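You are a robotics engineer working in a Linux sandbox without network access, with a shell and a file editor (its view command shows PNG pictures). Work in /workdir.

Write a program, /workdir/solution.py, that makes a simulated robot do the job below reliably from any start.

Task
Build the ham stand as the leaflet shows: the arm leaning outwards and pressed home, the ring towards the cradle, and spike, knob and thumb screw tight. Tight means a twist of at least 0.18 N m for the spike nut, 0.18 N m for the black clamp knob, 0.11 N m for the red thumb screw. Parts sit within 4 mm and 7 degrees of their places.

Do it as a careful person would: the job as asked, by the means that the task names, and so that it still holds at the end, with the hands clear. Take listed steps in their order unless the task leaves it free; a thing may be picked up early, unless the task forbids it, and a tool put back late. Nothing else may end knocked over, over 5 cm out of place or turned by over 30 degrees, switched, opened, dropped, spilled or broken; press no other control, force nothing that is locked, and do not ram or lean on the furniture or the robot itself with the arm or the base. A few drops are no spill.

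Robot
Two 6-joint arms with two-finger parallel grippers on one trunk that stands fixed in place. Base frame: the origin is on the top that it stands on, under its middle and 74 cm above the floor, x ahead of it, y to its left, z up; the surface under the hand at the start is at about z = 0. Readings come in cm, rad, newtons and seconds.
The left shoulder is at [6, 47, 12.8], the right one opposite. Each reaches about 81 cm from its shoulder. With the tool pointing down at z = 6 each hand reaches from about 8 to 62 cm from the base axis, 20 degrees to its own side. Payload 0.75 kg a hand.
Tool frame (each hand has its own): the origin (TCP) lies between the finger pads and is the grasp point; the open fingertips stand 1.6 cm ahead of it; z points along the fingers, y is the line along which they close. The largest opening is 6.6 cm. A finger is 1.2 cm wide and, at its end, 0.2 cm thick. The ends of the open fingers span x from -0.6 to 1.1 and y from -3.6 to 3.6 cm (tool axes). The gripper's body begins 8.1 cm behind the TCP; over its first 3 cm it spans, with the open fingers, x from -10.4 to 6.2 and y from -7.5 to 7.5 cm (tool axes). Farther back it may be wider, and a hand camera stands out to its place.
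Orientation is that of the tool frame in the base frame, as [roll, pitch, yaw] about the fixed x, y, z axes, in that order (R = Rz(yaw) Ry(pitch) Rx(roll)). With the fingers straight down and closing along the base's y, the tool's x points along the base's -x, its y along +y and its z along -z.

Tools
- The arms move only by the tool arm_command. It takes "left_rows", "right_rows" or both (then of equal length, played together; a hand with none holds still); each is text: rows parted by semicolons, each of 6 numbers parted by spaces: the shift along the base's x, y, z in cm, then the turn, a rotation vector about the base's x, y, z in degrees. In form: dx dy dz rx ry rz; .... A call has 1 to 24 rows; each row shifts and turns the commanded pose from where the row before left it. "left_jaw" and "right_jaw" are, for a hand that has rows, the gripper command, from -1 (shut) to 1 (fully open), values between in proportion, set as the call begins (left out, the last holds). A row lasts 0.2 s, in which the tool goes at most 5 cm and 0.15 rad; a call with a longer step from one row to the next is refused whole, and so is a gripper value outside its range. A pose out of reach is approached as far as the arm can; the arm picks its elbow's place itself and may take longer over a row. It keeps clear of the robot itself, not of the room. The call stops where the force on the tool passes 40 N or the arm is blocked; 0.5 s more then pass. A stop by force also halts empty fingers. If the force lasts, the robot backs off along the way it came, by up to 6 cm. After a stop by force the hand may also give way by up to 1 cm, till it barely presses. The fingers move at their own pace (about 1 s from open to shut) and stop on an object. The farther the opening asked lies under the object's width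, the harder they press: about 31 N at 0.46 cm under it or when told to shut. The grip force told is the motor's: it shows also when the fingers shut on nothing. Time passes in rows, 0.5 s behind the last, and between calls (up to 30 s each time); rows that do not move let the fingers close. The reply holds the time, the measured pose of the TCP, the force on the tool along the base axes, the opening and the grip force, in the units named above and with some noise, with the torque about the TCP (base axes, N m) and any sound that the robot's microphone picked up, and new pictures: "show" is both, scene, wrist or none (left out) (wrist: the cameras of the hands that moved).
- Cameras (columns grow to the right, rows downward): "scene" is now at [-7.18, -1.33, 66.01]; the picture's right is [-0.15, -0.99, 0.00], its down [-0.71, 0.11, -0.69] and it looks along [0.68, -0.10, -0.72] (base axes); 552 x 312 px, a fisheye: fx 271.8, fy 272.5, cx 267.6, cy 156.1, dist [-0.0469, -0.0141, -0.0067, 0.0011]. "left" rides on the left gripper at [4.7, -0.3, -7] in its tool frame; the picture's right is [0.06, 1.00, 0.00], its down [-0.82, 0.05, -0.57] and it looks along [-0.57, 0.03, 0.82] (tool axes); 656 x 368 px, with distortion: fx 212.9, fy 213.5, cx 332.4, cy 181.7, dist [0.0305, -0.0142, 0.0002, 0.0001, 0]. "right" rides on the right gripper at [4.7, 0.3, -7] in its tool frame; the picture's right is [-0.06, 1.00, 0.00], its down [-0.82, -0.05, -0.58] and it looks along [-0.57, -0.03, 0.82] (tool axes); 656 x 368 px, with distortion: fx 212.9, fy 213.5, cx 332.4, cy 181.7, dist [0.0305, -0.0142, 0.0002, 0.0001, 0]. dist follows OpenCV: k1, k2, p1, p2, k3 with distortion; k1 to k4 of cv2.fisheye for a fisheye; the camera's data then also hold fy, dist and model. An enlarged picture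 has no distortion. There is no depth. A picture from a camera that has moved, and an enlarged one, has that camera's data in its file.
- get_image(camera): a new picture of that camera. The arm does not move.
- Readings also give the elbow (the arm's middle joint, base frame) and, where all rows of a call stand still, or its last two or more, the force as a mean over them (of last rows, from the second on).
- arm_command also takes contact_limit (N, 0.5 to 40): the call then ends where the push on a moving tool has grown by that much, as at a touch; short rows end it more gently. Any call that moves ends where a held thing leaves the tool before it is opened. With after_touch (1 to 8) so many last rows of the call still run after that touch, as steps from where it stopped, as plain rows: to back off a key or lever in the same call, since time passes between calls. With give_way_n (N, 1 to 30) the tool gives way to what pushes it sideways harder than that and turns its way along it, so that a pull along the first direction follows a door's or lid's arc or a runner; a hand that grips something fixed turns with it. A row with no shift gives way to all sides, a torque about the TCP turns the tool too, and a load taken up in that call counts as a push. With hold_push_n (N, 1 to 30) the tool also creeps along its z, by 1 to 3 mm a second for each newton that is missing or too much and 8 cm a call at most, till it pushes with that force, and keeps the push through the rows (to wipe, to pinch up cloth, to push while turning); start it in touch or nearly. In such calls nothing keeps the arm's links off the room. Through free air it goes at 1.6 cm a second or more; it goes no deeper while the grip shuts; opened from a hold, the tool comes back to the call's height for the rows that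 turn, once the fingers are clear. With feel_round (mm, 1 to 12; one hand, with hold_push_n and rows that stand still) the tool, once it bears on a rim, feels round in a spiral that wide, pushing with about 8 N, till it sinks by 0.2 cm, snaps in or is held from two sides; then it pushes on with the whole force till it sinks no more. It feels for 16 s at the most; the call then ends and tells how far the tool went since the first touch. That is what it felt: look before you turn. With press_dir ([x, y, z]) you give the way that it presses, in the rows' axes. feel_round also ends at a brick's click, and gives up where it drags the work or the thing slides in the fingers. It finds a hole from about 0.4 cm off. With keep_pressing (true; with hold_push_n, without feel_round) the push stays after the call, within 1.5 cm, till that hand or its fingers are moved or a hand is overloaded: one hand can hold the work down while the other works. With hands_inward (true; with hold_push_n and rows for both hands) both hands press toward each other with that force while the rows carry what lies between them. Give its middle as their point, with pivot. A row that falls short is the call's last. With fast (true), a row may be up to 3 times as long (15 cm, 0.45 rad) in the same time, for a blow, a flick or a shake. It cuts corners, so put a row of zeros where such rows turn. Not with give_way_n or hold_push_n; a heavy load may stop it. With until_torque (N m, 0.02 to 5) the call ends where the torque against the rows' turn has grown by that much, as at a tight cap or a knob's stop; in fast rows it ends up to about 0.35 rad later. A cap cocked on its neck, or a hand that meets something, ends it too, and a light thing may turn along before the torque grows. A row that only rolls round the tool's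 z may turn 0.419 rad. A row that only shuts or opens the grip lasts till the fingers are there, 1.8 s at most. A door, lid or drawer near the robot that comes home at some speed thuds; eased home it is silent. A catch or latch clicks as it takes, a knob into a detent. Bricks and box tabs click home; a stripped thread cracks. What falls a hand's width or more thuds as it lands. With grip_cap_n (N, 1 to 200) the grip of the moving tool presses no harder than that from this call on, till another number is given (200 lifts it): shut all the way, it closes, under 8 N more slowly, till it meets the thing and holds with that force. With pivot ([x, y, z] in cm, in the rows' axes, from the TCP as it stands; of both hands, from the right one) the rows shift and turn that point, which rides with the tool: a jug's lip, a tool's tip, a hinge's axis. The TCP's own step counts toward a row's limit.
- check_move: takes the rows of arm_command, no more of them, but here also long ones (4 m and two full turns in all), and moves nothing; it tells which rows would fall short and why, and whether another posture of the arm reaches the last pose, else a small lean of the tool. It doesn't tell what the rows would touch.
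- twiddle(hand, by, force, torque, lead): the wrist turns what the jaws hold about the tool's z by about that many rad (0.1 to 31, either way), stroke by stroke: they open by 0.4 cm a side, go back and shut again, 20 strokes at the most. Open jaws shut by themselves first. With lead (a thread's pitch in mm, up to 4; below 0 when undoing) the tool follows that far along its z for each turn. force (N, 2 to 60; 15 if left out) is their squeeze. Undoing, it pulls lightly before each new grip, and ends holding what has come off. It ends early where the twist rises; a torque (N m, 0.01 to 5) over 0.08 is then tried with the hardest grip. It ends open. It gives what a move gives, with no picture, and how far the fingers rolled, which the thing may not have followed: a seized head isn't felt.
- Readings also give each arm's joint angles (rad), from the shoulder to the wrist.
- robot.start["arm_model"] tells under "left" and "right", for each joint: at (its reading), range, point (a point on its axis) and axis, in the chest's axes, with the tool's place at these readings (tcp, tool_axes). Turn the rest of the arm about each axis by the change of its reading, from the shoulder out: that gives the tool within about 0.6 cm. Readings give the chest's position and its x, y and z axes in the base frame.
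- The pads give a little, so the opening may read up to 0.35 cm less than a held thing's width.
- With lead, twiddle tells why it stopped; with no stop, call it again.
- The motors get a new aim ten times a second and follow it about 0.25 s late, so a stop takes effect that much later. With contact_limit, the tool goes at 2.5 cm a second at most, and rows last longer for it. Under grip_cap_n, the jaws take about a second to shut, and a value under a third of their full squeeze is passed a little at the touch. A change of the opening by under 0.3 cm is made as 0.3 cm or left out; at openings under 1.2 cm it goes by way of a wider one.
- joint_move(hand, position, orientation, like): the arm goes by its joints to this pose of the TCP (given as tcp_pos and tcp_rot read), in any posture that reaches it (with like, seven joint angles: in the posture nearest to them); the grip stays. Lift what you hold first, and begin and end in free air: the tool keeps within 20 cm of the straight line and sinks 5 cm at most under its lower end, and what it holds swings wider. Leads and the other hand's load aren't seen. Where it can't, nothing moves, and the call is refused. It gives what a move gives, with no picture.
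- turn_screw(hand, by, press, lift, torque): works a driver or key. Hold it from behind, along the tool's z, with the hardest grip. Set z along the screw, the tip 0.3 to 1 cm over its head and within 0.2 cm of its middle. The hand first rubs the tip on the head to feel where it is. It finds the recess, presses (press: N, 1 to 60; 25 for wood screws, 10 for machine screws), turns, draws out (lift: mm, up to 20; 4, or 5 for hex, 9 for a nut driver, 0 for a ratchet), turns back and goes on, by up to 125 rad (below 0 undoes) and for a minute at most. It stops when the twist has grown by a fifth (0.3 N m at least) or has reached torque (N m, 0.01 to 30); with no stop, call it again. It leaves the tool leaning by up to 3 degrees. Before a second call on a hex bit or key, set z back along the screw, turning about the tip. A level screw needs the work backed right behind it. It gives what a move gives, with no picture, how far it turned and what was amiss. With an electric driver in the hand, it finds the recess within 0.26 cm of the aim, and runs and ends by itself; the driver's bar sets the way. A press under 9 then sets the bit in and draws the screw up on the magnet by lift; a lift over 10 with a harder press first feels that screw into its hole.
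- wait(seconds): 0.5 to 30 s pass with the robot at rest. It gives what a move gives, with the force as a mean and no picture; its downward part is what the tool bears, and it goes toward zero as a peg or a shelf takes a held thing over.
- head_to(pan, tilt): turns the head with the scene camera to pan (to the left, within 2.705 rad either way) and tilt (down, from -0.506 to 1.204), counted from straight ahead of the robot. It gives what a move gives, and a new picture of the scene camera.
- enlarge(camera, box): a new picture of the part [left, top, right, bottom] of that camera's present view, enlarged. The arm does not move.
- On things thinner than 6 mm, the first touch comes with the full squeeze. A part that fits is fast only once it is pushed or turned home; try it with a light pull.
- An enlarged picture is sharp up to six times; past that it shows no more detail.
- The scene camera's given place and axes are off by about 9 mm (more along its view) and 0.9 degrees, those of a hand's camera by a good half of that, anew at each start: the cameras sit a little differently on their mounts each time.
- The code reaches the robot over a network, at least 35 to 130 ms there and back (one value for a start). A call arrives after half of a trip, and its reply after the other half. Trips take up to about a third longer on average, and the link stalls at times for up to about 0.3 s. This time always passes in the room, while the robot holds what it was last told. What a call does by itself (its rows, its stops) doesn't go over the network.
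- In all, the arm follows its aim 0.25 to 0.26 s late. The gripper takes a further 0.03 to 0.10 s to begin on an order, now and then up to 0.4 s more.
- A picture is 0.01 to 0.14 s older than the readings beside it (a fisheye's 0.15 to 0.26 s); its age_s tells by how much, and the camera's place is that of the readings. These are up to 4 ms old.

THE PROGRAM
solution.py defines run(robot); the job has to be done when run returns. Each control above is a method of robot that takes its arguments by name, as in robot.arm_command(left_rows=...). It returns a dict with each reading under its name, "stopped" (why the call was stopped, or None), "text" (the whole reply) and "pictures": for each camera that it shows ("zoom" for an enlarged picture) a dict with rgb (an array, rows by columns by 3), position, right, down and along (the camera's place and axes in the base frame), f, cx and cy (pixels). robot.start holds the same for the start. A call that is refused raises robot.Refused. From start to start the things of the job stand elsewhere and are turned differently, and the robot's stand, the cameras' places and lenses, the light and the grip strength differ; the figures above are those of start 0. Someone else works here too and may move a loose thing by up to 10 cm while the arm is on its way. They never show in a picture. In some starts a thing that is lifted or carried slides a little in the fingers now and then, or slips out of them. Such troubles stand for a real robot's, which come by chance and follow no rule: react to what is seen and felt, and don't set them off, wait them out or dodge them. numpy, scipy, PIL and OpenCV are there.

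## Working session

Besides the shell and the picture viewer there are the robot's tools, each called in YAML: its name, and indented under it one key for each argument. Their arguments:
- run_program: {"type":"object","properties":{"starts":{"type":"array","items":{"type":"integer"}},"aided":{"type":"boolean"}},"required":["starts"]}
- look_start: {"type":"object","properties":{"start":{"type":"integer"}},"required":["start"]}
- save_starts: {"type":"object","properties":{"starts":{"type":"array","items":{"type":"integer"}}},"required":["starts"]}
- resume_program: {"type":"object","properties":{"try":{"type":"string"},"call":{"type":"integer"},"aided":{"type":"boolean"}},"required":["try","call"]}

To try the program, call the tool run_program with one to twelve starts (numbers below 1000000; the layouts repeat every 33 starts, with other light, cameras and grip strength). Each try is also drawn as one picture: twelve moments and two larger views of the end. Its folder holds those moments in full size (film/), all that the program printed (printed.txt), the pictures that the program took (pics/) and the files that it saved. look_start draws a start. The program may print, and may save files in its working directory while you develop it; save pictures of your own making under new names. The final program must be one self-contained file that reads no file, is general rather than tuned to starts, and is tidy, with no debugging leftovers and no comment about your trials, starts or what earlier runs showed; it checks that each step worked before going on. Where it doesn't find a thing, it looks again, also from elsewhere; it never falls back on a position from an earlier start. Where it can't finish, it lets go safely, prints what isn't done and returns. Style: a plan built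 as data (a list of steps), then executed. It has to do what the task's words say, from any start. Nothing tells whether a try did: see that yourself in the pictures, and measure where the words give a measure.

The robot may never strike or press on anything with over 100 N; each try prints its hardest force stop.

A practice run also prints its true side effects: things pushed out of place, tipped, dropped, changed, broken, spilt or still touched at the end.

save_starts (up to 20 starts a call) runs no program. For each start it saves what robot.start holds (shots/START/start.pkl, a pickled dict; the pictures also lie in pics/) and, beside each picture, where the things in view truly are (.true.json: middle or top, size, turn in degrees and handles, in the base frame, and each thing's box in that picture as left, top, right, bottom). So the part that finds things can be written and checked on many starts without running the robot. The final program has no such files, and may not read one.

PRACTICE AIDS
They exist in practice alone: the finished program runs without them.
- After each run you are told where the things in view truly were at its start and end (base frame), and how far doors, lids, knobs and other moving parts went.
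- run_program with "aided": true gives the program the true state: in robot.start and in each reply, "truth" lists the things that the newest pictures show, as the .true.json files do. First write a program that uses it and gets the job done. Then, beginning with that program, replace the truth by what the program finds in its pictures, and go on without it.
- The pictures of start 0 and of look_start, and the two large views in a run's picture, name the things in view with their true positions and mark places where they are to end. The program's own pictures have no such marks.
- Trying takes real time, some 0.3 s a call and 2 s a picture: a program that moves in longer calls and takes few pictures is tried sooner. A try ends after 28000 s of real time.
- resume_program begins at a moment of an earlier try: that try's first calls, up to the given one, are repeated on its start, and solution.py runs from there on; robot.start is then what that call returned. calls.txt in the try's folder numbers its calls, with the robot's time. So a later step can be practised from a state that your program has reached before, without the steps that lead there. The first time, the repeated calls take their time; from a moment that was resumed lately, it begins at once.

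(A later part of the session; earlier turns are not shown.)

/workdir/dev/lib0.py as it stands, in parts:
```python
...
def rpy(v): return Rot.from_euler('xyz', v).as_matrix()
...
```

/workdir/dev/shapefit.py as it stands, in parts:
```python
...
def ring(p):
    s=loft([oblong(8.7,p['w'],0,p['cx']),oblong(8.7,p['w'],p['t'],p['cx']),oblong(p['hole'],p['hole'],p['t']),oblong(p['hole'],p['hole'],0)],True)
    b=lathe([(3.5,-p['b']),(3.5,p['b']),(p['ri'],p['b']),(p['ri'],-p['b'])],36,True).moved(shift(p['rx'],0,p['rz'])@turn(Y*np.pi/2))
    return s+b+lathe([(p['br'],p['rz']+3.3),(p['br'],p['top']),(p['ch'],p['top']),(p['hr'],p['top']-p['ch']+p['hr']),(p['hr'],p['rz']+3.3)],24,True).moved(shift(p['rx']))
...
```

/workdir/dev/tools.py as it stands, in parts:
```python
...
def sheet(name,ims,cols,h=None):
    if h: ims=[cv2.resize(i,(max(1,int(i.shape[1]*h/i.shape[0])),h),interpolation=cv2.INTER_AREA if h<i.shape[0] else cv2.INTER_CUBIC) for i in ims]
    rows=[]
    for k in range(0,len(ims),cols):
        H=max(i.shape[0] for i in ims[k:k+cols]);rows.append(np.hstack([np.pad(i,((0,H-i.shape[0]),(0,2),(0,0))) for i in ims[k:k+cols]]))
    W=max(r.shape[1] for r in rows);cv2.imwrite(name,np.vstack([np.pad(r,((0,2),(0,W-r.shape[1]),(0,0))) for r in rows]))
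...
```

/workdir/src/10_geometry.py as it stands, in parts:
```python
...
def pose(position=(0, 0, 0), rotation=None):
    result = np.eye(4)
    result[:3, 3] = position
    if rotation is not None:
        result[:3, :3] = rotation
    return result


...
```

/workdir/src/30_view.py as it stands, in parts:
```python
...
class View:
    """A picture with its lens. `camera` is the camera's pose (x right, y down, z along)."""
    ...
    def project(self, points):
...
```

run_program:
  starts: [4,25,31]
  aided: true

```text
start 4: the program ran to its end; ended at 114 s after 62 calls; force stops 0; side effects: none; picture: runs/011_start4/film.png
truly, at the start (base frame, cm): slate stand base middle [36.0, -5.0, 3.3], turned -90.0 degrees; steel drip dish middle [41.0, 25.1, 1.0], turned -68.0 degrees; black spacer middle [60.3, 38.1, 1.0], turned 122.0 degrees; steel ham cradle middle [25.5, 29.4, 2.1], turned -175.0 degrees; hoof ring middle [26.3, -36.5, 4.3], turned -10.0 degrees; thick brass washer middle [58.0, -31.8, 0.5], turned 26.0 degrees; spike nut middle [54.8, 24.0, 1.3], turned 173.0 degrees; wooden stand arm middle [39.6, -53.8, 1.7], turned -111.0 degrees; black clamp knob middle [11.9, -16.9, 1.4], turned -111.0 degrees; red thumb screw middle [38.8, -43.0, 0.9], turned -158.0 degrees; small parts holder middle [44.8, -33.2, 1.2], turned -178.0 degrees; leaflet middle [59.0, -6.7, 13.3], turned -91.0 degrees
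truly, at the end (base frame, cm): slate stand base middle [36.0, -5.0, 3.3], turned -90.0 degrees; steel drip dish middle [41.0, 25.1, 1.0], turned -68.0 degrees; black spacer middle [60.3, 38.1, 1.0], turned 122.0 degrees; steel ham cradle middle [25.5, 29.4, 2.1], turned -175.0 degrees; hoof ring middle [26.3, -36.5, 4.3], turned -10.0 degrees; thick brass washer middle [58.0, -31.8, 0.5], turned 26.0 degrees; spike nut middle [54.8, 24.0, 1.3], turned 173.0 degrees; wooden stand arm middle [39.6, -53.8, 1.7], turned -111.0 degrees; black clamp knob middle [11.9, -16.9, 1.4], turned -111.0 degrees; red thumb screw middle [38.8, -43.0, 0.9], turned -158.0 degrees
, 1.906, 0.363, 0.012, -0.365]
STOP stopped in row 18 (right hand): the force on the tool changed by as much as was asked; the commanded pose now lies on the row's line, as far along as the tool got
tilt -55 t63.0 p [14.95  6.45  1.98] err [-0.05  0.45  2.48] rot [ 1.6 -0.3  1. ] F [-1.6 -2.7 -0.2] op 6.55 0.1
[1.401, 0.48, 0.0, 2.002, -0.03, -0.326, 0.021]
flip [ 1.41  0.21  0.    2.03 -3.1   0.23  3.11]
STOP stopped in row 17 (right hand): the force on the tool changed by as much as was asked; the commanded pose now lies on the row's line, as far along as the tool got
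tilt -65 t71.0 p [14.88  6.58  2.58] err [-0.12  0.58  3.08] rot [ 1.9 -0.5  0.8] F [-0.1  2.6 -3.2] op 6.55 0.0
[1.405, 0.52, 0.0, 2.065, -0.005, -0.613, -0.002]
flip [ 1.41  0.25  0.    2.1  -3.12  0.52  3.13]
STOP stopped in row 13 (right hand): the force on the tool changed by as much as was asked; the commanded pose now lies on the row's line, as far along as the tool got
tilt -75 t77.6 p [15.01  6.51  4.32] err [0.01 0.51 4.82] rot [ 1.8 -0.5  0.9] F [-0.4  2.3 -1.2] op 6.55 0.0
[1.4, 0.546, 0.0, 2.105, -0.014, -0.85, 0.002]
STOP stopped in row 19 (right hand): the force on the tool changed by as much as was asked; the commanded pose now lies on the row's line, as far along as the tool got
tilt 45 t92.5 p [15.02  6.74  1.63] err [0.02 0.74 2.13] rot [-2.6 -0.5 -0.5] F [-0.5  2.6 -2.5] op 6.55 0.1
[1.368, 0.478, 0.0, 1.838, 0.833, 0.134, 2.187]
STOP stopped in row 17 (right hand): the force on the tool changed by as much as was asked; the commanded pose now lies on the row's line, as far along as the tool got
tilt 55 t100.4 p [15.28  6.87  2.45] err [0.28 0.87 2.95] rot [-2.3 -0.9 -0.4] F [ 0.6  4.  -0.5] op 6.55 0.1
[1.353, 0.469, 0.0, 1.941, 2.515, 0.223, 0.492]
flip [1.34 0.21 0.   2.02 2.43 0.28 0.6 ]
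STOP stopped in row 12 (right hand): the force on the tool changed by as much as was asked; the commanded pose now lies on the row's line, as far along as the tool got
tilt 65 t107.3 p [15.1   6.97  4.86] err [0.1  0.97 5.36] rot [-1.9 -1.1 -0.2] F [ 1.5  2.9 -0.4] op 6.55 0.0
[1.347, 0.447, 0.0, 2.019, 2.775, 0.447, 0.232]
flip [1.33 0.26 0.   2.09 2.75 0.55 0.28]
STOP stopped in row 7 (right hand): the force on the tool changed by as much as was asked; the commanded pose now lies on the row's line, as far along as the tool got
tilt 75 t112.8 p [15.14  6.96  7.44] err [0.14 0.96 7.94] rot [-1.9 -0.6 -0.5] F [ 0.2  2.3 -1.9] op 6.55 0.0
[1.339, 0.438, 0.0, 2.072, 2.848, 0.661, 0.166]

start 25: the program ran to its end; ended at 98 s after 62 calls; force stops 0; side effects: none; picture: runs/011_start25/film.png
truly, at the start (base frame, cm): slate stand base middle [36.0, -5.0, 3.3], turned -90.0 degrees; steel drip dish middle [57.6, 29.9, 1.0], turned 36.0 degrees; black spacer middle [27.1, 20.8, 1.0], turned 65.0 degrees; steel ham cradle middle [15.9, 21.2, 2.1], turned 39.0 degrees; hoof ring middle [46.7, -54.2, 4.3], turned 53.0 degrees; thick brass washer middle [57.3, -40.4, 0.5], turned -177.0 degrees; spike nut middle [51.9, 3.9, 1.3], turned 99.0 degrees; wooden stand arm middle [30.7, -29.7, 1.7], turned -91.0 degrees; black clamp knob middle [37.0, -43.5, 1.4], turned -80.0 degrees; red thumb screw middle [14.2, -35.3, 0.9], turned 143.0 degrees; small parts holder middle [44.5, -35.0, 1.2], turned 180.0 degrees; leaflet middle [67.0, -10.9, 13.3], turned -88.0 degrees
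truly, at the end (base frame, cm): slate stand base middle [36.0, -5.0, 3.3], turned -90.0 degrees; steel drip dish middle [57.6, 29.9, 1.0], turned 36.0 degrees; black spacer middle [27.1, 20.8, 1.0], turned 65.0 degrees; steel ham cradle middle [15.9, 21.2, 2.1], turned 39.0 degrees; hoof ring middle [46.7, -54.2, 4.3], turned 53.0 degrees; thick brass washer middle [57.3, -40.4, 0.5], turned -177.0 degrees; spike nut middle [51.9, 3.9, 1.3], turned 99.0 degrees; wooden stand arm middle [30.7, -29.7, 1.7], turned -91.0 degrees; red thumb screw middle [14.2, -35.3, 0.9], turned 143.0 degrees
51, 0.0, 1.726, 1.101, 0.463, -0.059]
STOP stopped in row 16 (right hand): the force on the tool changed by as much as was asked; the commanded pose now lies on the row's line, as far along as the tool got
tilt -55 t52.4 p [23.16  6.36  3.34] err [8.16 0.36 3.84] rot [  3.1  64.9 -31.7] F [ 0.4  0.1 -1.7] op 6.53 0.0
[1.1, 0.525, 0.0, 1.829, 1.78, 0.473, -0.75]
flip [ 1.41  0.21  0.    2.03 -3.1   0.23  3.11]
STOP stopped in row 14 (right hand): the force on the tool changed by as much as was asked; the commanded pose now lies on the row's line, as far along as the tool got
tilt -65 t59.0 p [22.51  6.78  4.39] err [7.51 0.78 4.89] rot [  4.5  67.6 -18.2] F [-0.6  0.7 -0.5] op 6.6 0.2
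[1.103, 0.543, 0.0, 1.904, 2.201, 0.628, -1.234]
flip [ 1.41  0.25  0.    2.1  -3.12  0.52  3.13]
STOP stopped in row 10 (right hand): the force on the tool changed by as much as was asked; the commanded pose now lies on the row's line, as far along as the tool got
tilt -75 t64.7 p [22.26  6.96  6.13] err [7.26 0.96 6.63] rot [ 5.  69.1 -5.5] F [-1.2  0.7 -2.3] op 6.6 0.0
[1.1, 0.565, 0.0, 1.944, 2.391, 0.822, -1.463]
STOP stopped in row 18 (right hand): the force on the tool changed by as much as was asked; the commanded pose now lies on the row's line, as far along as the tool got
tilt 45 t77.5 p [21.67  8.94  2.04] err [6.67 2.94 2.54] rot [ -2.8   6.3 -13.8] F [-0.1 -0.6 -0.9] op 6.59 0.1
[1.265, 0.559, 0.0, 1.66, 0.431, 0.222, 2.768]
STOP stopped in row 18 (right hand): the force on the tool changed by as much as was asked; the commanded pose now lies on the row's line, as far along as the tool got
tilt 55 t84.8 p [21.91  9.09  2.4 ] err [6.91 3.09 2.9 ] rot [ -1.8   9.2 -13.3] F [1.  0.2 0.3] op 6.6 0.0
[1.248, 0.553, 0.0, 1.775, 2.176, 0.164, 1.049]
flip [1.34 0.21 0.   2.02 2.43 0.28 0.6 ]
STOP stopped in row 13 (right hand): the force on the tool changed by as much as was asked; the commanded pose now lies on the row's line, as far along as the tool got
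tilt 65 t91.4 p [22.09  9.34  4.78] err [7.09 3.34 5.28] rot [ -1.1  11.5 -11.9] F [ 1.3  3.1 -1.4] op 6.6 0.1
[1.236, 0.532, 0.0, 1.848, 2.656, 0.367, 0.592]
flip [1.33 0.26 0.   2.09 2.75 0.55 0.28]
STOP stopped in row 8 (right hand): the force on the tool changed by as much as was asked; the commanded pose now lies on the row's line, as far along as the tool got
tilt 75 t96.8 p [22.04  9.36  7.28] err [7.04 3.36 7.78] rot [-1.1 13.7 -9.6] F [ 2.   3.2 -2.7] op 6.6 0.0
[1.225, 0.522, 0.0, 1.904, 2.768, 0.579, 0.497]

start 31: the program ran to its end; ended at 37 s after 24 calls; force stops 0; side effects: none; picture: runs/011_start31/film.png
truly, at the start (base frame, cm): slate stand base middle [36.0, 5.0, 3.3], turned -90.0 degrees; steel drip dish middle [48.0, 36.6, 1.0], turned 103.0 degrees; black spacer middle [21.6, 19.4, 1.0], turned 82.0 degrees; steel ham cradle middle [19.5, 34.0, 2.1], turned -71.0 degrees; hoof ring middle [22.1, -9.6, 4.3], turned 109.0 degrees; thick brass washer middle [48.1, -5.9, 0.5], turned 52.0 degrees; spike nut middle [49.0, 14.9, 1.3], turned 158.0 degrees; wooden stand arm middle [42.1, -33.4, 1.7], turned 52.0 degrees; black clamp knob middle [30.2, -30.6, 1.4], turned -99.0 degrees; red thumb screw middle [46.5, -18.8, 0.9], turned -32.0 degrees; small parts holder middle [44.5, -25.0, 1.2], turned 180.0 degrees; leaflet middle [63.0, 6.0, 13.3], turned -91.0 degrees
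truly, at the end (base frame, cm): slate stand base middle [36.0, 5.0, 3.3], turned -90.0 degrees; steel drip dish middle [48.0, 36.6, 1.0], turned 103.0 degrees; black spacer middle [21.6, 19.4, 1.0], turned 82.0 degrees; steel ham cradle middle [19.5, 34.0, 2.1], turned -71.0 degrees; hoof ring middle [22.1, -9.6, 4.3], turned 109.0 degrees; thick brass washer middle [48.1, -5.9, 0.5], turned 52.0 degrees; spike nut middle [49.0, 14.9, 1.3], turned 158.0 degrees; wooden stand arm middle [42.1, -33.4, 1.7], turned 52.0 degrees; black clamp knob middle [30.2, -30.6, 1.4], turned -99.0 degrees; red thumb screw middle [46.5, -18.8, 0.9], turned -32.0 degrees; small parts holder middle [44.5, -25.0, 1.2], turned 180.0 degrees; leaflet middle [63.0, 6.0, 13.3], turned -91.0 degrees
right 1 6.6
right 0.3 4.3
right -0.3 2.3
right -0.85 0.41
left 1 6.6
left 0.3 4.3
left -0.3 2.3
left -0.85 0.41
```

```bash
cd /workdir; grep -v STOP runs/011_start4/printed.txt | cut -c1-150; cat > dev/m3.py <<'E'
exec(open('/workdir/dev/tools.py').read())
D=pickle.load(open('runs/011_start4/fing.pkl','rb'))
g=lambda p:(255*(p['rgb'][...,::-1]/255.)**.45).astype('uint8')
sheet('tmp/a.png',[g(D[0][1]['pictures']['right']),g(D[0][2]),g(D[2][1]['pictures']['right']),g(D[2][2])],2)
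E
python3 dev/m3.py
```

```text
right 1 6.59
right 0.3 4.29
right -0.3 2.3
right -0.85 0.4
left 1 6.59
left 0.3 4.29
left -0.3 2.3
left -0.85 0.4
tilt 0 t46.1 p [14.95  5.97  1.68] err [-0.05 -0.03  2.18] rot [0.8 0.7 0.7] F [0.2 0.9 2.6] op 6.54 0.0
[1.398, 0.752, 0.0, 1.122, 0.014, 1.257, -0.016]
tilt -45 t54.7 p [15.01  6.09  2.96] err [0.01 0.09 3.46] rot [0.7 0.  0.5] F [ 1.3 -1.3  3.2] op 6.55 0.1
[1.401, 0.428, 0.0, 1.906, 0.363, 0.012, -0.365]
tilt -55 t63.0 p [14.95  6.45  1.98] err [-0.05  0.45  2.48] rot [ 1.6 -0.3  1. ] F [-1.6 -2.7 -0.2] op 6.55 0.1
[1.401, 0.48, 0.0, 2.002, -0.03, -0.326, 0.021]
flip [ 1.41  0.21  0.    2.03 -3.1   0.23  3.11]
tilt -65 t71.0 p [14.88  6.58  2.58] err [-0.12  0.58  3.08] rot [ 1.9 -0.5  0.8] F [-0.1  2.6 -3.2] op 6.55 0.0
[1.405, 0.52, 0.0, 2.065, -0.005, -0.613, -0.002]
flip [ 1.41  0.25  0.    2.1  -3.12  0.52  3.13]
tilt -75 t77.6 p [15.01  6.51  4.32] err [0.01 0.51 4.82] rot [ 1.8 -0.5  0.9] F [-0.4  2.3 -1.2] op 6.55 0.0
[1.4, 0.546, 0.0, 2.105, -0.014, -0.85, 0.002]
tilt 45 t92.5 p [15.02  6.74  1.63] err [0.02 0.74 2.13] rot [-2.6 -0.5 -0.5] F [-0.5  2.6 -2.5] op 6.55 0.1
[1.368, 0.478, 0.0, 1.838, 0.833, 0.134, 2.187]
tilt 55 t100.4 p [15.28  6.87  2.45] err [0.28 0.87 2.95] rot [-2.3 -0.9 -0.4] F [ 0.6  4.  -0.5] op 6.55 0.1
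[1.353, 0.469, 0.0, 1.941, 2.515, 0.223, 0.492]
flip [1.34 0.21 0.   2.02 2.43 0.28 0.6 ]
tilt 65 t107.3 p [15.1   6.97  4.86] err [0.1  0.97 5.36] rot [-1.9 -1.1 -0.2] F [ 1.5  2.9 -0.4] op 6.55 0.0
[1.347, 0.447, 0.0, 2.019, 2.775, 0.447, 0.232]
flip [1.33 0.26 0.   2.09 2.75 0.55 0.28]
tilt 75 t112.8 p [15.14  6.96  7.44] err [0.14 0.96 7.94] rot [-1.9 -0.6 -0.5] F [ 0.2  2.3 -1.9] op 6.55 0.0
[1.339, 0.438, 0.0, 2.072, 2.848, 0.661, 0.166]
```

View /workdir/tmp/a.png

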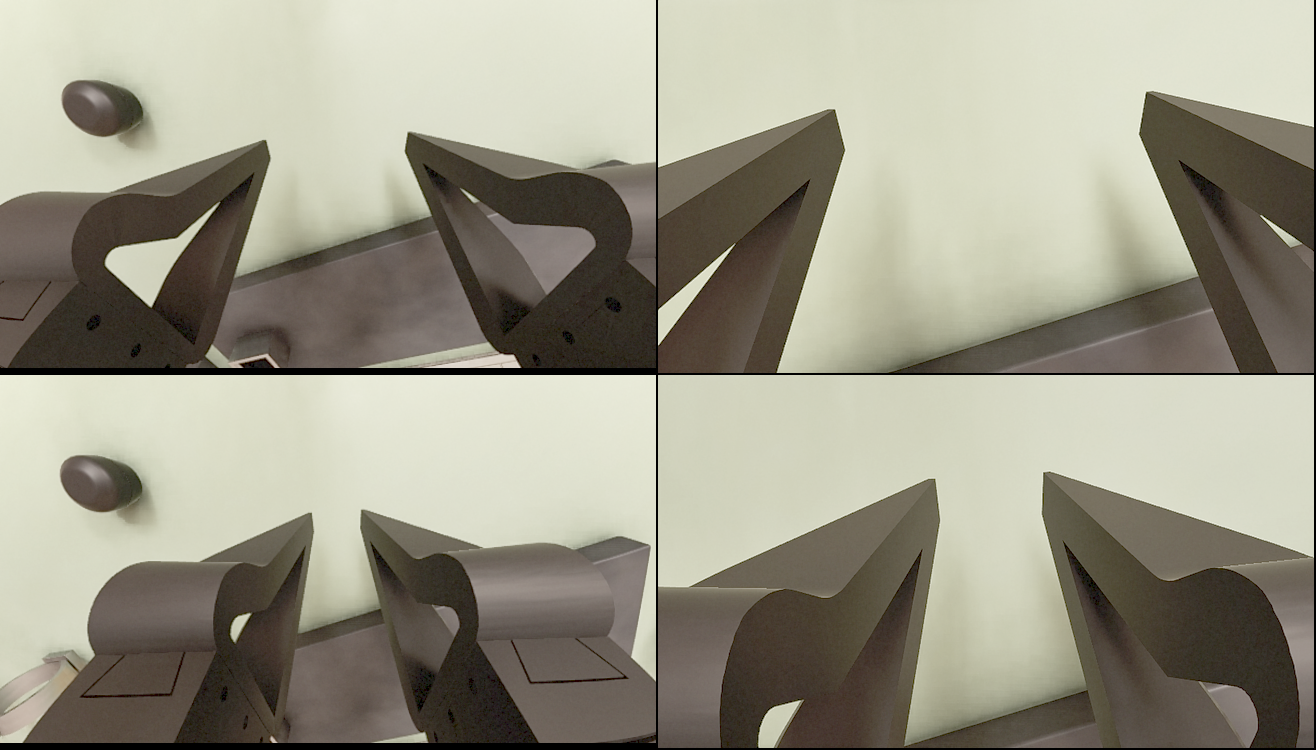

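```bash
cd /workdir
cat > dev/m4.py <<'E'
exec(open('/workdir/dev/tools.py').read())
sys.path.insert(0,'/workdir/dev');import lib0
from scipy.optimize import least_squares
def toolview(h,r,p):
    v=View(p);T=pose(r[h+'_tcp_pos'],lib0.rpy(r[h+'_tcp_rot']));v.camera=inv(T)@v.told;return v
D=pickle.load(open('runs/011_start4/fing.pkl','rb'))
v=toolview('right',D[0][1],D[0][1]['pictures']['right']);print(v.camera)
for n,a,b in [('tipnear',(408,133),(361,135)),('tipfar',(405,150),(361,153)),('concave',(513,177),(414,181)),('farend',(487,341),(411,341)),('window apex',(423,163),(372,166)),('cyltop',(565,173),(443,179)),('cylend',(632,235),(478,243)),('cylbase',(622,262),(472,268))]:
    r=least_squares(lambda p:np.r_[v.project(p+[0,3.3,0])-a,v.project(p+[0,1.15,0])-b],[0,0,0.]);print(n,r.x,r.fun.round(1))
for n,b,ref in[('cyl outer base',(612,262),None),('outer edge',(482,172),None)]: pass
E
python3 dev/m4.py
```

```text
[[-0.06 -0.82 -0.57  4.63]
 [ 1.   -0.05 -0.04  0.28]
 [ 0.   -0.58  0.82 -7.09]
 [ 0.    0.    0.    1.  ]]
tipnear [0.6  0.22 2.25] [-0.  -0.4  0.   0.4]
tipfar [-0.36  0.24  2.37] [ 0.   0.3 -0.  -0.3]
concave [ 1.73  0.81 -3.11] [-0.  -0.4  0.   0.4]
farend [-2.91  0.96 -4.63] [-0.  -0.7  0.   0.7]
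window apex [-0.19  0.54  0.79] [ 0.   0.2 -0.  -0.2]
cyltop [ 2.26  1.04 -3.81] [ 0.   0.  -0.  -0.1]
cylend [ 2.01  1.07 -5.06] [ 0.   0.8 -0.  -0.8]
cylbase [ 1.64  1.01 -5.22] [ 0.   0.1 -0.  -0.1]
```

```bash
cd /workdir && ls -la . src dev
```

```text
.:
total 48
drwxr-xr-x  9 agent agent 4096 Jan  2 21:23 .
drwxr-xr-x 22 root  root  4096 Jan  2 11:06 ..
drwxr-xr-x  2 agent agent 4096 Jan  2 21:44 dev
drwxr-xr-x  2 agent agent 4096 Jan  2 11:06 pics
drwxr-xr-x 15 agent agent 4096 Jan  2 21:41 runs
drwxr-xr-x 35 agent agent 4096 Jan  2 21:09 shots
-rw-r--r--  1 agent agent 5688 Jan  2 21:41 solution.py
drwxr-xr-x  2 agent agent 4096 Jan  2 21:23 src
drwxr-xr-x  3 agent agent 4096 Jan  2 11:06 start0
drwxr-xr-x  2 agent agent 4096 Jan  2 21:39 tmp

dev:
total 92
drwxr-xr-x 2 agent agent 4096 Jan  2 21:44 .
drwxr-xr-x 9 agent agent 4096 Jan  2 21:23 ..
-rw-r--r-- 1 agent agent 1542 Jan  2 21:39 cal1.py
-rw-r--r-- 1 agent agent 1662 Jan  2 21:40 cal2.py
-rw-r--r-- 1 agent agent  517 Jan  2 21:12 e1.py
-rw-r--r-- 1 agent agent  916 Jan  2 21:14 e2.py
-rw-r--r-- 1 agent agent 1515 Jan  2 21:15 e3.py
-rw-r--r-- 1 agent agent 1358 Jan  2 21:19 e4.py
-rw-r--r-- 1 agent agent 1655 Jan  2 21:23 e5.py
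-rw-r--r-- 1 agent agent 1809 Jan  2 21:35 e6.py
-rw-r--r-- 1 agent agent 1157 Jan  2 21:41 e7.py
-rw-r--r-- 1 agent agent 1026 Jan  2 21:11 lay.py
-rw-r--r-- 1 agent agent 4531 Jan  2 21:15 lib0.py
-rw-r--r-- 1 agent agent  474 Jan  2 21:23 m1.py
-rw-r--r-- 1 agent agent  288 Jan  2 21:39 m2.py
-rw-r--r-- 1 agent agent  269 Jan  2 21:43 m3.py
-rw-r--r-- 1 agent agent  856 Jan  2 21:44 m4.py
-rw-r--r-- 1 agent agent  593 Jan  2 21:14 mont.py
-rw-r--r-- 1 agent agent 6891 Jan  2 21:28 shapefit.py
-rw-r--r-- 1 agent agent  513 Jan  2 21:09 tab.py
-rw-r--r-- 1 agent agent 2303 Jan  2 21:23 tools.py

src:
total 28
drwxr-xr-x 2 agent agent 4096 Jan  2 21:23 .
drwxr-xr-x 9 agent agent 4096 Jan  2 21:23 ..
-rw-r--r-- 1 agent agent 1642 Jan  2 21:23 10_geometry.py
-rw-r--r-- 1 agent agent 3352 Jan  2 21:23 20_mesh.py
-rw-r--r-- 1 agent agent 8938 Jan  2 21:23 30_view.py
```

```bash
cd /workdir && cat src/10_geometry.py src/20_mesh.py src/30_view.py
```

```text
import numpy as np
import cv2
from scipy.spatial.transform import Rotation

# ---------------------------------------------------------------- geometry
# Lengths are in cm and angles in rad. A pose is a 4 x 4 matrix.

X, Y, Z = np.eye(3)
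DEG = np.pi / 180


def unit(v):
    return v / np.maximum(np.linalg.norm(v, axis=-1, keepdims=True), 1e-12)


def wrap(angle, period=2 * np.pi):
    return (angle + period / 2) % period - period / 2


def rot(vector):
    return cv2.Rodrigues(np.array(vector, float))[0]


def rotvec(matrix):
    return Rotation.from_matrix(matrix[:3, :3]).as_rotvec()


def pose(position=(0, 0, 0), rotation=None):
    result = np.eye(4)
    result[:3, 3] = position
    if rotation is not None:
        result[:3, :3] = rotation
    return result


def shift(x=0.0, y=0.0, z=0.0):
    return pose((x, y, z))


def turn(vector):
    return pose(rotation=rot(vector))


def inv(p):
    return pose(-p[:3, :3].T @ p[:3, 3], p[:3, :3].T)


def apply(p, points):
    return np.asarray(points, float) @ p[:3, :3].T + p[:3, 3]


def nudge(p, twist):
    """The pose shifted by twist[:3] and turned about its own origin by twist[3:]."""
    return pose(p[:3, 3] + twist[:3], rot(twist[3:]) @ p[:3, :3])


def gap(a, b):
    """The twist that takes pose b to pose a."""
    return np.r_[a[:3, 3] - b[:3, 3], rotvec(a[:3, :3] @ b[:3, :3].T)]


def heading(v):
    return np.arctan2(v[1], v[0])


def angle_between(a, b):
    return np.arccos(np.clip(unit(a) @ unit(b), -1, 1))


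def swing(a, b):
    """The shortest rotation that takes direction a to direction b."""
    return rot(unit(np.cross(a, b)) * angle_between(a, b))


# ---------------------------------------------------------------- shapes

class Shape:
    """Triangles, and the edges between them with the normals of both faces."""

    def __init__(self, triangles, edges, normals):
        self.triangles, self.edges, self.normals = triangles, edges, normals
        self.sharp = np.sum(normals[:, 0] * normals[:, 1], axis=1) < np.cos(35 * DEG)
        self.points = edges[:, 0]
        self.centre = (self.points.min(0) + self.points.max(0)) / 2
        self.radius = np.linalg.norm(self.points - self.centre, axis=1).max()

    def moved(self, p):
        return Shape(apply(p, self.triangles), apply(p, self.edges), self.normals @ p[:3, :3].T)

    def __add__(self, other):
        return Shape(np.r_[self.triangles, other.triangles], np.r_[self.edges, other.edges],
                     np.r_[self.normals, other.normals])

    def hides(self, eye, points, margin=0.06):
        """For each point, whether this shape lies between it and the eye."""
        rays, length = unit(points - eye), np.linalg.norm(points - eye, axis=1)
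        near = np.linalg.norm(np.cross(self.centre - eye, rays), axis=1) < self.radius
        a, b, c = (self.triangles - eye).transpose(1, 0, 2)
        normal = np.cross(b - a, c - a)
        depth = np.sum(normal * a, axis=1)
        front = depth < -1e-9
        a, b, c, normal, depth = a[front], b[front], c[front], normal[front], depth[front]
        hit = rays[near] @ normal.T * (length[near, None] - margin) < depth
        for u, v in ((a, b), (b, c), (c, a)):
            hit &= rays[near] @ unit(np.cross(u, v)).T < 1e-6
        near[near] = hit.any(axis=1)
        return near


def loft(rings, closed=False):
    """A solid through rings of corners that run anticlockwise, from its bottom up its outside."""
    rings = np.array(rings, float)
    if not closed:
        ends = rings[[0, -1]].mean(axis=1, keepdims=True) + 0 * rings[[0, -1]]
        rings = np.r_[ends[:1], rings, ends[1:]]
    a, d = (rings, np.roll(rings, -1, 0)) if closed else (rings[:-1], rings[1:])
    b, c = np.roll(a, -1, 1), np.roll(d, -1, 1)
    normal = unit(np.cross(c - a, d - b))
    edges = np.r_[np.stack([a, b], 2), np.stack([a, d], 2)].reshape(-1, 2, 3)
    normals = np.r_[np.stack([normal, np.roll(normal, 1, 0)], 2),
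                    np.stack([normal, np.roll(normal, 1, 1)], 2)].reshape(-1, 2, 3)
    keep = np.linalg.norm(edges[:, 0] - edges[:, 1], axis=1) > 1e-6
    keep &= np.sum(normals[:, 0] * normals[:, 1], axis=1) < 1 - 1e-6
    triangles = np.r_[np.stack([a, b, c], 2), np.stack([a, c, d], 2)].reshape(-1, 3, 3)
    area = np.linalg.norm(np.cross(triangles[:, 1] - triangles[:, 0], triangles[:, 2] - triangles[:, 0]), axis=1)
    return Shape(triangles[area > 1e-9], edges[keep], normals[keep])


def circle(radius, z, sides=36):
    angles = np.arange(sides) * 2 * np.pi / sides
    return np.c_[radius * np.cos(angles), radius * np.sin(angles), np.full(sides, z)]


def oblong(length, width, z, x=0.0):
    return [(x + i * length / 2, j * width / 2, z) for i, j in ((1, 1), (-1, 1), (-1, -1), (1, -1))]


def lathe(profile, sides=36, closed=False):
    return loft([circle(radius, z, sides) for radius, z in profile], closed)


def block(length, width, bottom, top, x=0.0):
    return loft([oblong(length, width, bottom, x), oblong(length, width, top, x)])


# ---------------------------------------------------------------- pictures

class View:
    """A picture with its lens. `camera` is the camera's pose (x right, y down, z along)."""

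    def __init__(self, picture, camera=None):
        self.rgb = picture['rgb']
        self.height, self.width = self.rgb.shape[:2]
        self.focal = np.array([picture['f'], picture.get('fy', picture['f'])])
        self.middle = np.array([picture['cx'], picture['cy']])
        self.fisheye = picture.get('model') == 'fisheye'
        self.dist = np.array(picture.get('dist', np.zeros(5)), float)
        axes = np.c_[picture['right'], picture['down'], picture['along']]
        self.told = pose(picture['position'], Rotation.from_matrix(axes).as_matrix())
        self.camera = self.told if camera is None else camera
        self.smooth = cv2.GaussianBlur(self.rgb.astype(np.float32), (0, 0), 0.8)

    @property
    def eye(self):
        return self.camera[:3, 3]

    def project(self, points):
        local = apply(inv(self.camera), points)
        flat = local[..., :2] / np.maximum(local[..., 2:], 0.05)
        r2 = np.sum(flat ** 2, axis=-1, keepdims=True)
        k = self.dist
        if self.fisheye:
            r = np.sqrt(r2) + 1e-12
            t = np.arctan(r)
            flat = flat / r * t * (1 + k[0] * t ** 2 + k[1] * t ** 4 + k[2] * t ** 6 + k[3] * t ** 8)
        elif k.any():
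            r2 = np.minimum(r2, 3.6)
            tangential = np.array([k[3], k[2]])
            flat = flat * (1 + k[0] * r2 + k[1] * r2 ** 2 + k[4] * r2 ** 3
                           + 2 * (flat @ tangential)[..., None]) + r2 * tangential
        return flat * self.focal + self.middle

    def inside(self, pixels, margin=0):
        return np.all((pixels >= margin) & (pixels <= np.array([self.width, self.height]) - 1 - margin), axis=-1)

    def sample(self, pixels, image=None):
        image = self.smooth if image is None else image
        return cv2.remap(image, pixels.astype(np.float32), None, cv2.INTER_LINEAR, borderMode=cv2.BORDER_REPLICATE)

    def outline(self, shape, place, blockers=(), count=350):
        """Points along the shape's visible edges, in its own frame, and the edges' directions."""
        eye = apply(inv(place), self.eye)
        facing = np.sum(shape.normals * unit(eye - shape.edges.mean(axis=1))[:, None], axis=2)
        rim = facing[:, 0] * facing[:, 1] < 0
        edges = shape.edges[rim | shape.sharp & (facing.max(axis=1) > 0)]
        ends = np.clip(self.project(apply(place, edges)), -self.width / 2, 1.5 * self.width)
        run = np.r_[0, np.cumsum(np.linalg.norm(ends[:, 1] - ends[:, 0], axis=1) + 1e-6)]
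        marks = np.arange(0.5, run[-1], max(2.0, run[-1] / count))
        index = np.searchsorted(run, marks) - 1
        share = ((marks - run[index]) / np.diff(run)[index])[:, None]
        points = edges[index, 0] * (1 - share) + edges[index, 1] * share
        along = unit(edges[index, 1] - edges[index, 0])
        world = apply(place, points)
        seen = self.inside(self.project(world), 3) & (apply(inv(self.camera), world)[:, 2] > 1)
        seen[seen] = ~shape.hides(eye, points[seen])
        for blocker in blockers:
            seen[seen] = ~blocker.hides(self.eye, world[seen])
        return points[seen], along[seen]

    def across(self, place, points, along):
        """The pixels of edge points and the normals of the edges there."""
        pixels = self.project(apply(place, points))
        tangent = unit(self.project(apply(place, points + 0.01 * along)) - pixels)
        return pixels, tangent[:, ::-1] * [-1, 1]

    def edges_near(self, pixels, normals, reach):
        """Along each normal: the offsets of the picture's edges, and how clear each is (0 to 1)."""
        steps = np.arange(-reach - 2, reach + 3)
        line = pixels[:, None] + steps[None, :, None] * normals[:, None]
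        aside = normals[:, None, ::-1] * [-1.5, 1.5]
        colour = (self.sample(line) + self.sample(line + aside) + self.sample(line - aside)) / 3
        slope = np.linalg.norm(colour[:, 2:] - colour[:, :-2], axis=2)
        before, here, after = slope[:, :-2], slope[:, 1:-1], slope[:, 2:]
        peak = (here > before) & (here >= after) & self.inside(line[:, 2:-2], 1)
        offsets = steps[2:-2] + np.where(peak, (after - before) / np.maximum(2 * (2 * here - before - after), 1e-6), 0)
        contrast = here / (colour[:, 2:-2].mean(axis=2) + 40)
        return offsets, peak * contrast ** 2 / (contrast ** 2 + 0.12 ** 2)


def spread(position, angle, frame=None):
    """The covariance of a twist, from its deviations along and about the axes of a frame."""
    axes = np.kron(np.eye(2), np.eye(3) if frame is None else frame[:3, :3])
    deviation = np.r_[np.broadcast_to(position, 3), np.broadcast_to(angle, 3)]
    return axes @ np.diag(deviation ** 2) @ axes.T


def fit(shape, prior, covariance, views, start=None, blockers=(), reach=8.0):
    """Pulls the shape's edges onto those in the views.

    Returns the pose, its covariance and the share of the outline that lies on an edge."""
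    place = prior if start is None else start
    stiffness = np.linalg.inv(covariance)
    normal_matrix, support = stiffness, 0.0
    for width in np.r_[np.geomspace(reach, 1.0, 7), 1.0, 0.8]:
        outlines = [view.outline(shape, place, blockers) for view in views]
        for _ in range(2):
            normal_matrix, pull = stiffness.copy(), stiffness @ gap(prior, place)
            backed = [np.zeros(1)]
            for view, (points, along) in zip(views, outlines):
                if len(points) < 5:
                    continue
                pixels, normals = view.across(place, points, along)
                offsets, clear = view.edges_near(pixels, normals, int(2.5 * width) + 1)
                weight = clear * np.exp(-0.5 * (offsets / width) ** 2)
                backed.append((clear * (np.abs(offsets) < 1.5)).max(axis=1))
                weight = weight / (weight.sum(axis=1, keepdims=True) + 0.2)
                world = apply(place, points)
                slope = np.stack([np.sum((view.project(world + 0.01 * axis) - pixels) * normals, axis=1) / 0.01
                                  for axis in (X, Y, Z)], axis=1)
                jacobian = np.c_[slope, np.cross(world - place[:3, 3], slope)]
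                trust = 0.25 / width ** 2
                normal_matrix += trust * (jacobian.T * weight.sum(axis=1)) @ jacobian
                pull += trust * jacobian.T @ (weight * offsets).sum(axis=1)
            place = nudge(place, np.linalg.solve(normal_matrix, pull))
            support = np.concatenate(backed).mean()
    return place, np.linalg.inv(normal_matrix), support


def seek(shape, guesses, view, radius, blockers=(), keep=3):
    """Slides each guessed pose across the picture by up to radius; returns the best matches."""
    distance = np.linalg.norm(apply(guesses[0], shape.centre) - view.eye)
    scale = min(1.0, max(28 / shape.radius, 5.0) * distance / view.focal[0])
    small = cv2.GaussianBlur(cv2.resize(view.smooth, None, fx=scale, fy=scale, interpolation=cv2.INTER_AREA),
                             (0, 0), 0.6)
    dx, dy = (cv2.Sobel(small, cv2.CV_32F, *order) / 4 for order in ((1, 0), (0, 1)))
    slopes = np.array([np.linalg.norm(dx * np.cos(a) + dy * np.sin(a), axis=2) for a in np.arange(8) * np.pi / 8])
    contrast = np.maximum(slopes - 1.5 * np.roll(slopes, 4, 0), 0) / (small.mean(axis=2) + 40)
    maps = np.array([cv2.GaussianBlur(cv2.dilate(m, np.ones((3, 3))), (0, 0), 1.0)
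                     for m in contrast ** 2 / (contrast ** 2 + 0.15 ** 2)])
    span = int(radius / distance * view.focal[0] * scale) + 1
    windows = np.lib.stride_tricks.sliding_window_view(
        np.pad(maps, ((0, 0), (span, span), (span, span)), constant_values=0.15), (2 * span + 1,) * 2, (1, 2))
    steps = np.arange(-span, span + 1)
    far = np.hypot(*np.meshgrid(steps, steps)) / span
    found = []
    for guess in guesses:
        points, along = view.outline(shape, guess, blockers, count=260)
        if len(points) < 12:
            continue
        pixels, normals = view.across(guess, points, along)
        bins = np.round(np.arctan2(normals[:, 1], normals[:, 0]) * 8 / np.pi).astype(int) % 8
        columns, rows = np.clip(np.round((pixels + 0.5) * scale - 0.5), 0, np.array(small.shape[1::-1]) - 1).astype(int).T
        score = windows[bins, rows, columns].mean(axis=0) - 0.05 * far ** 2
        row, column = np.unravel_index(score.argmax(), score.shape)
        middle = points.mean(axis=0)
        ray = apply(inv(view.camera) @ guess, middle)
        moved = ray + np.r_[steps[[column, row]] / scale / view.focal * ray[2], 0]
        moved *= np.linalg.norm(ray) / np.linalg.norm(moved)
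        found.append((score.max(), view.camera @ pose(rotation=swing(ray, moved)) @ inv(view.camera) @ guess))
    return [place for _, place in sorted(found, key=lambda item: -item[0])[:keep]]
```

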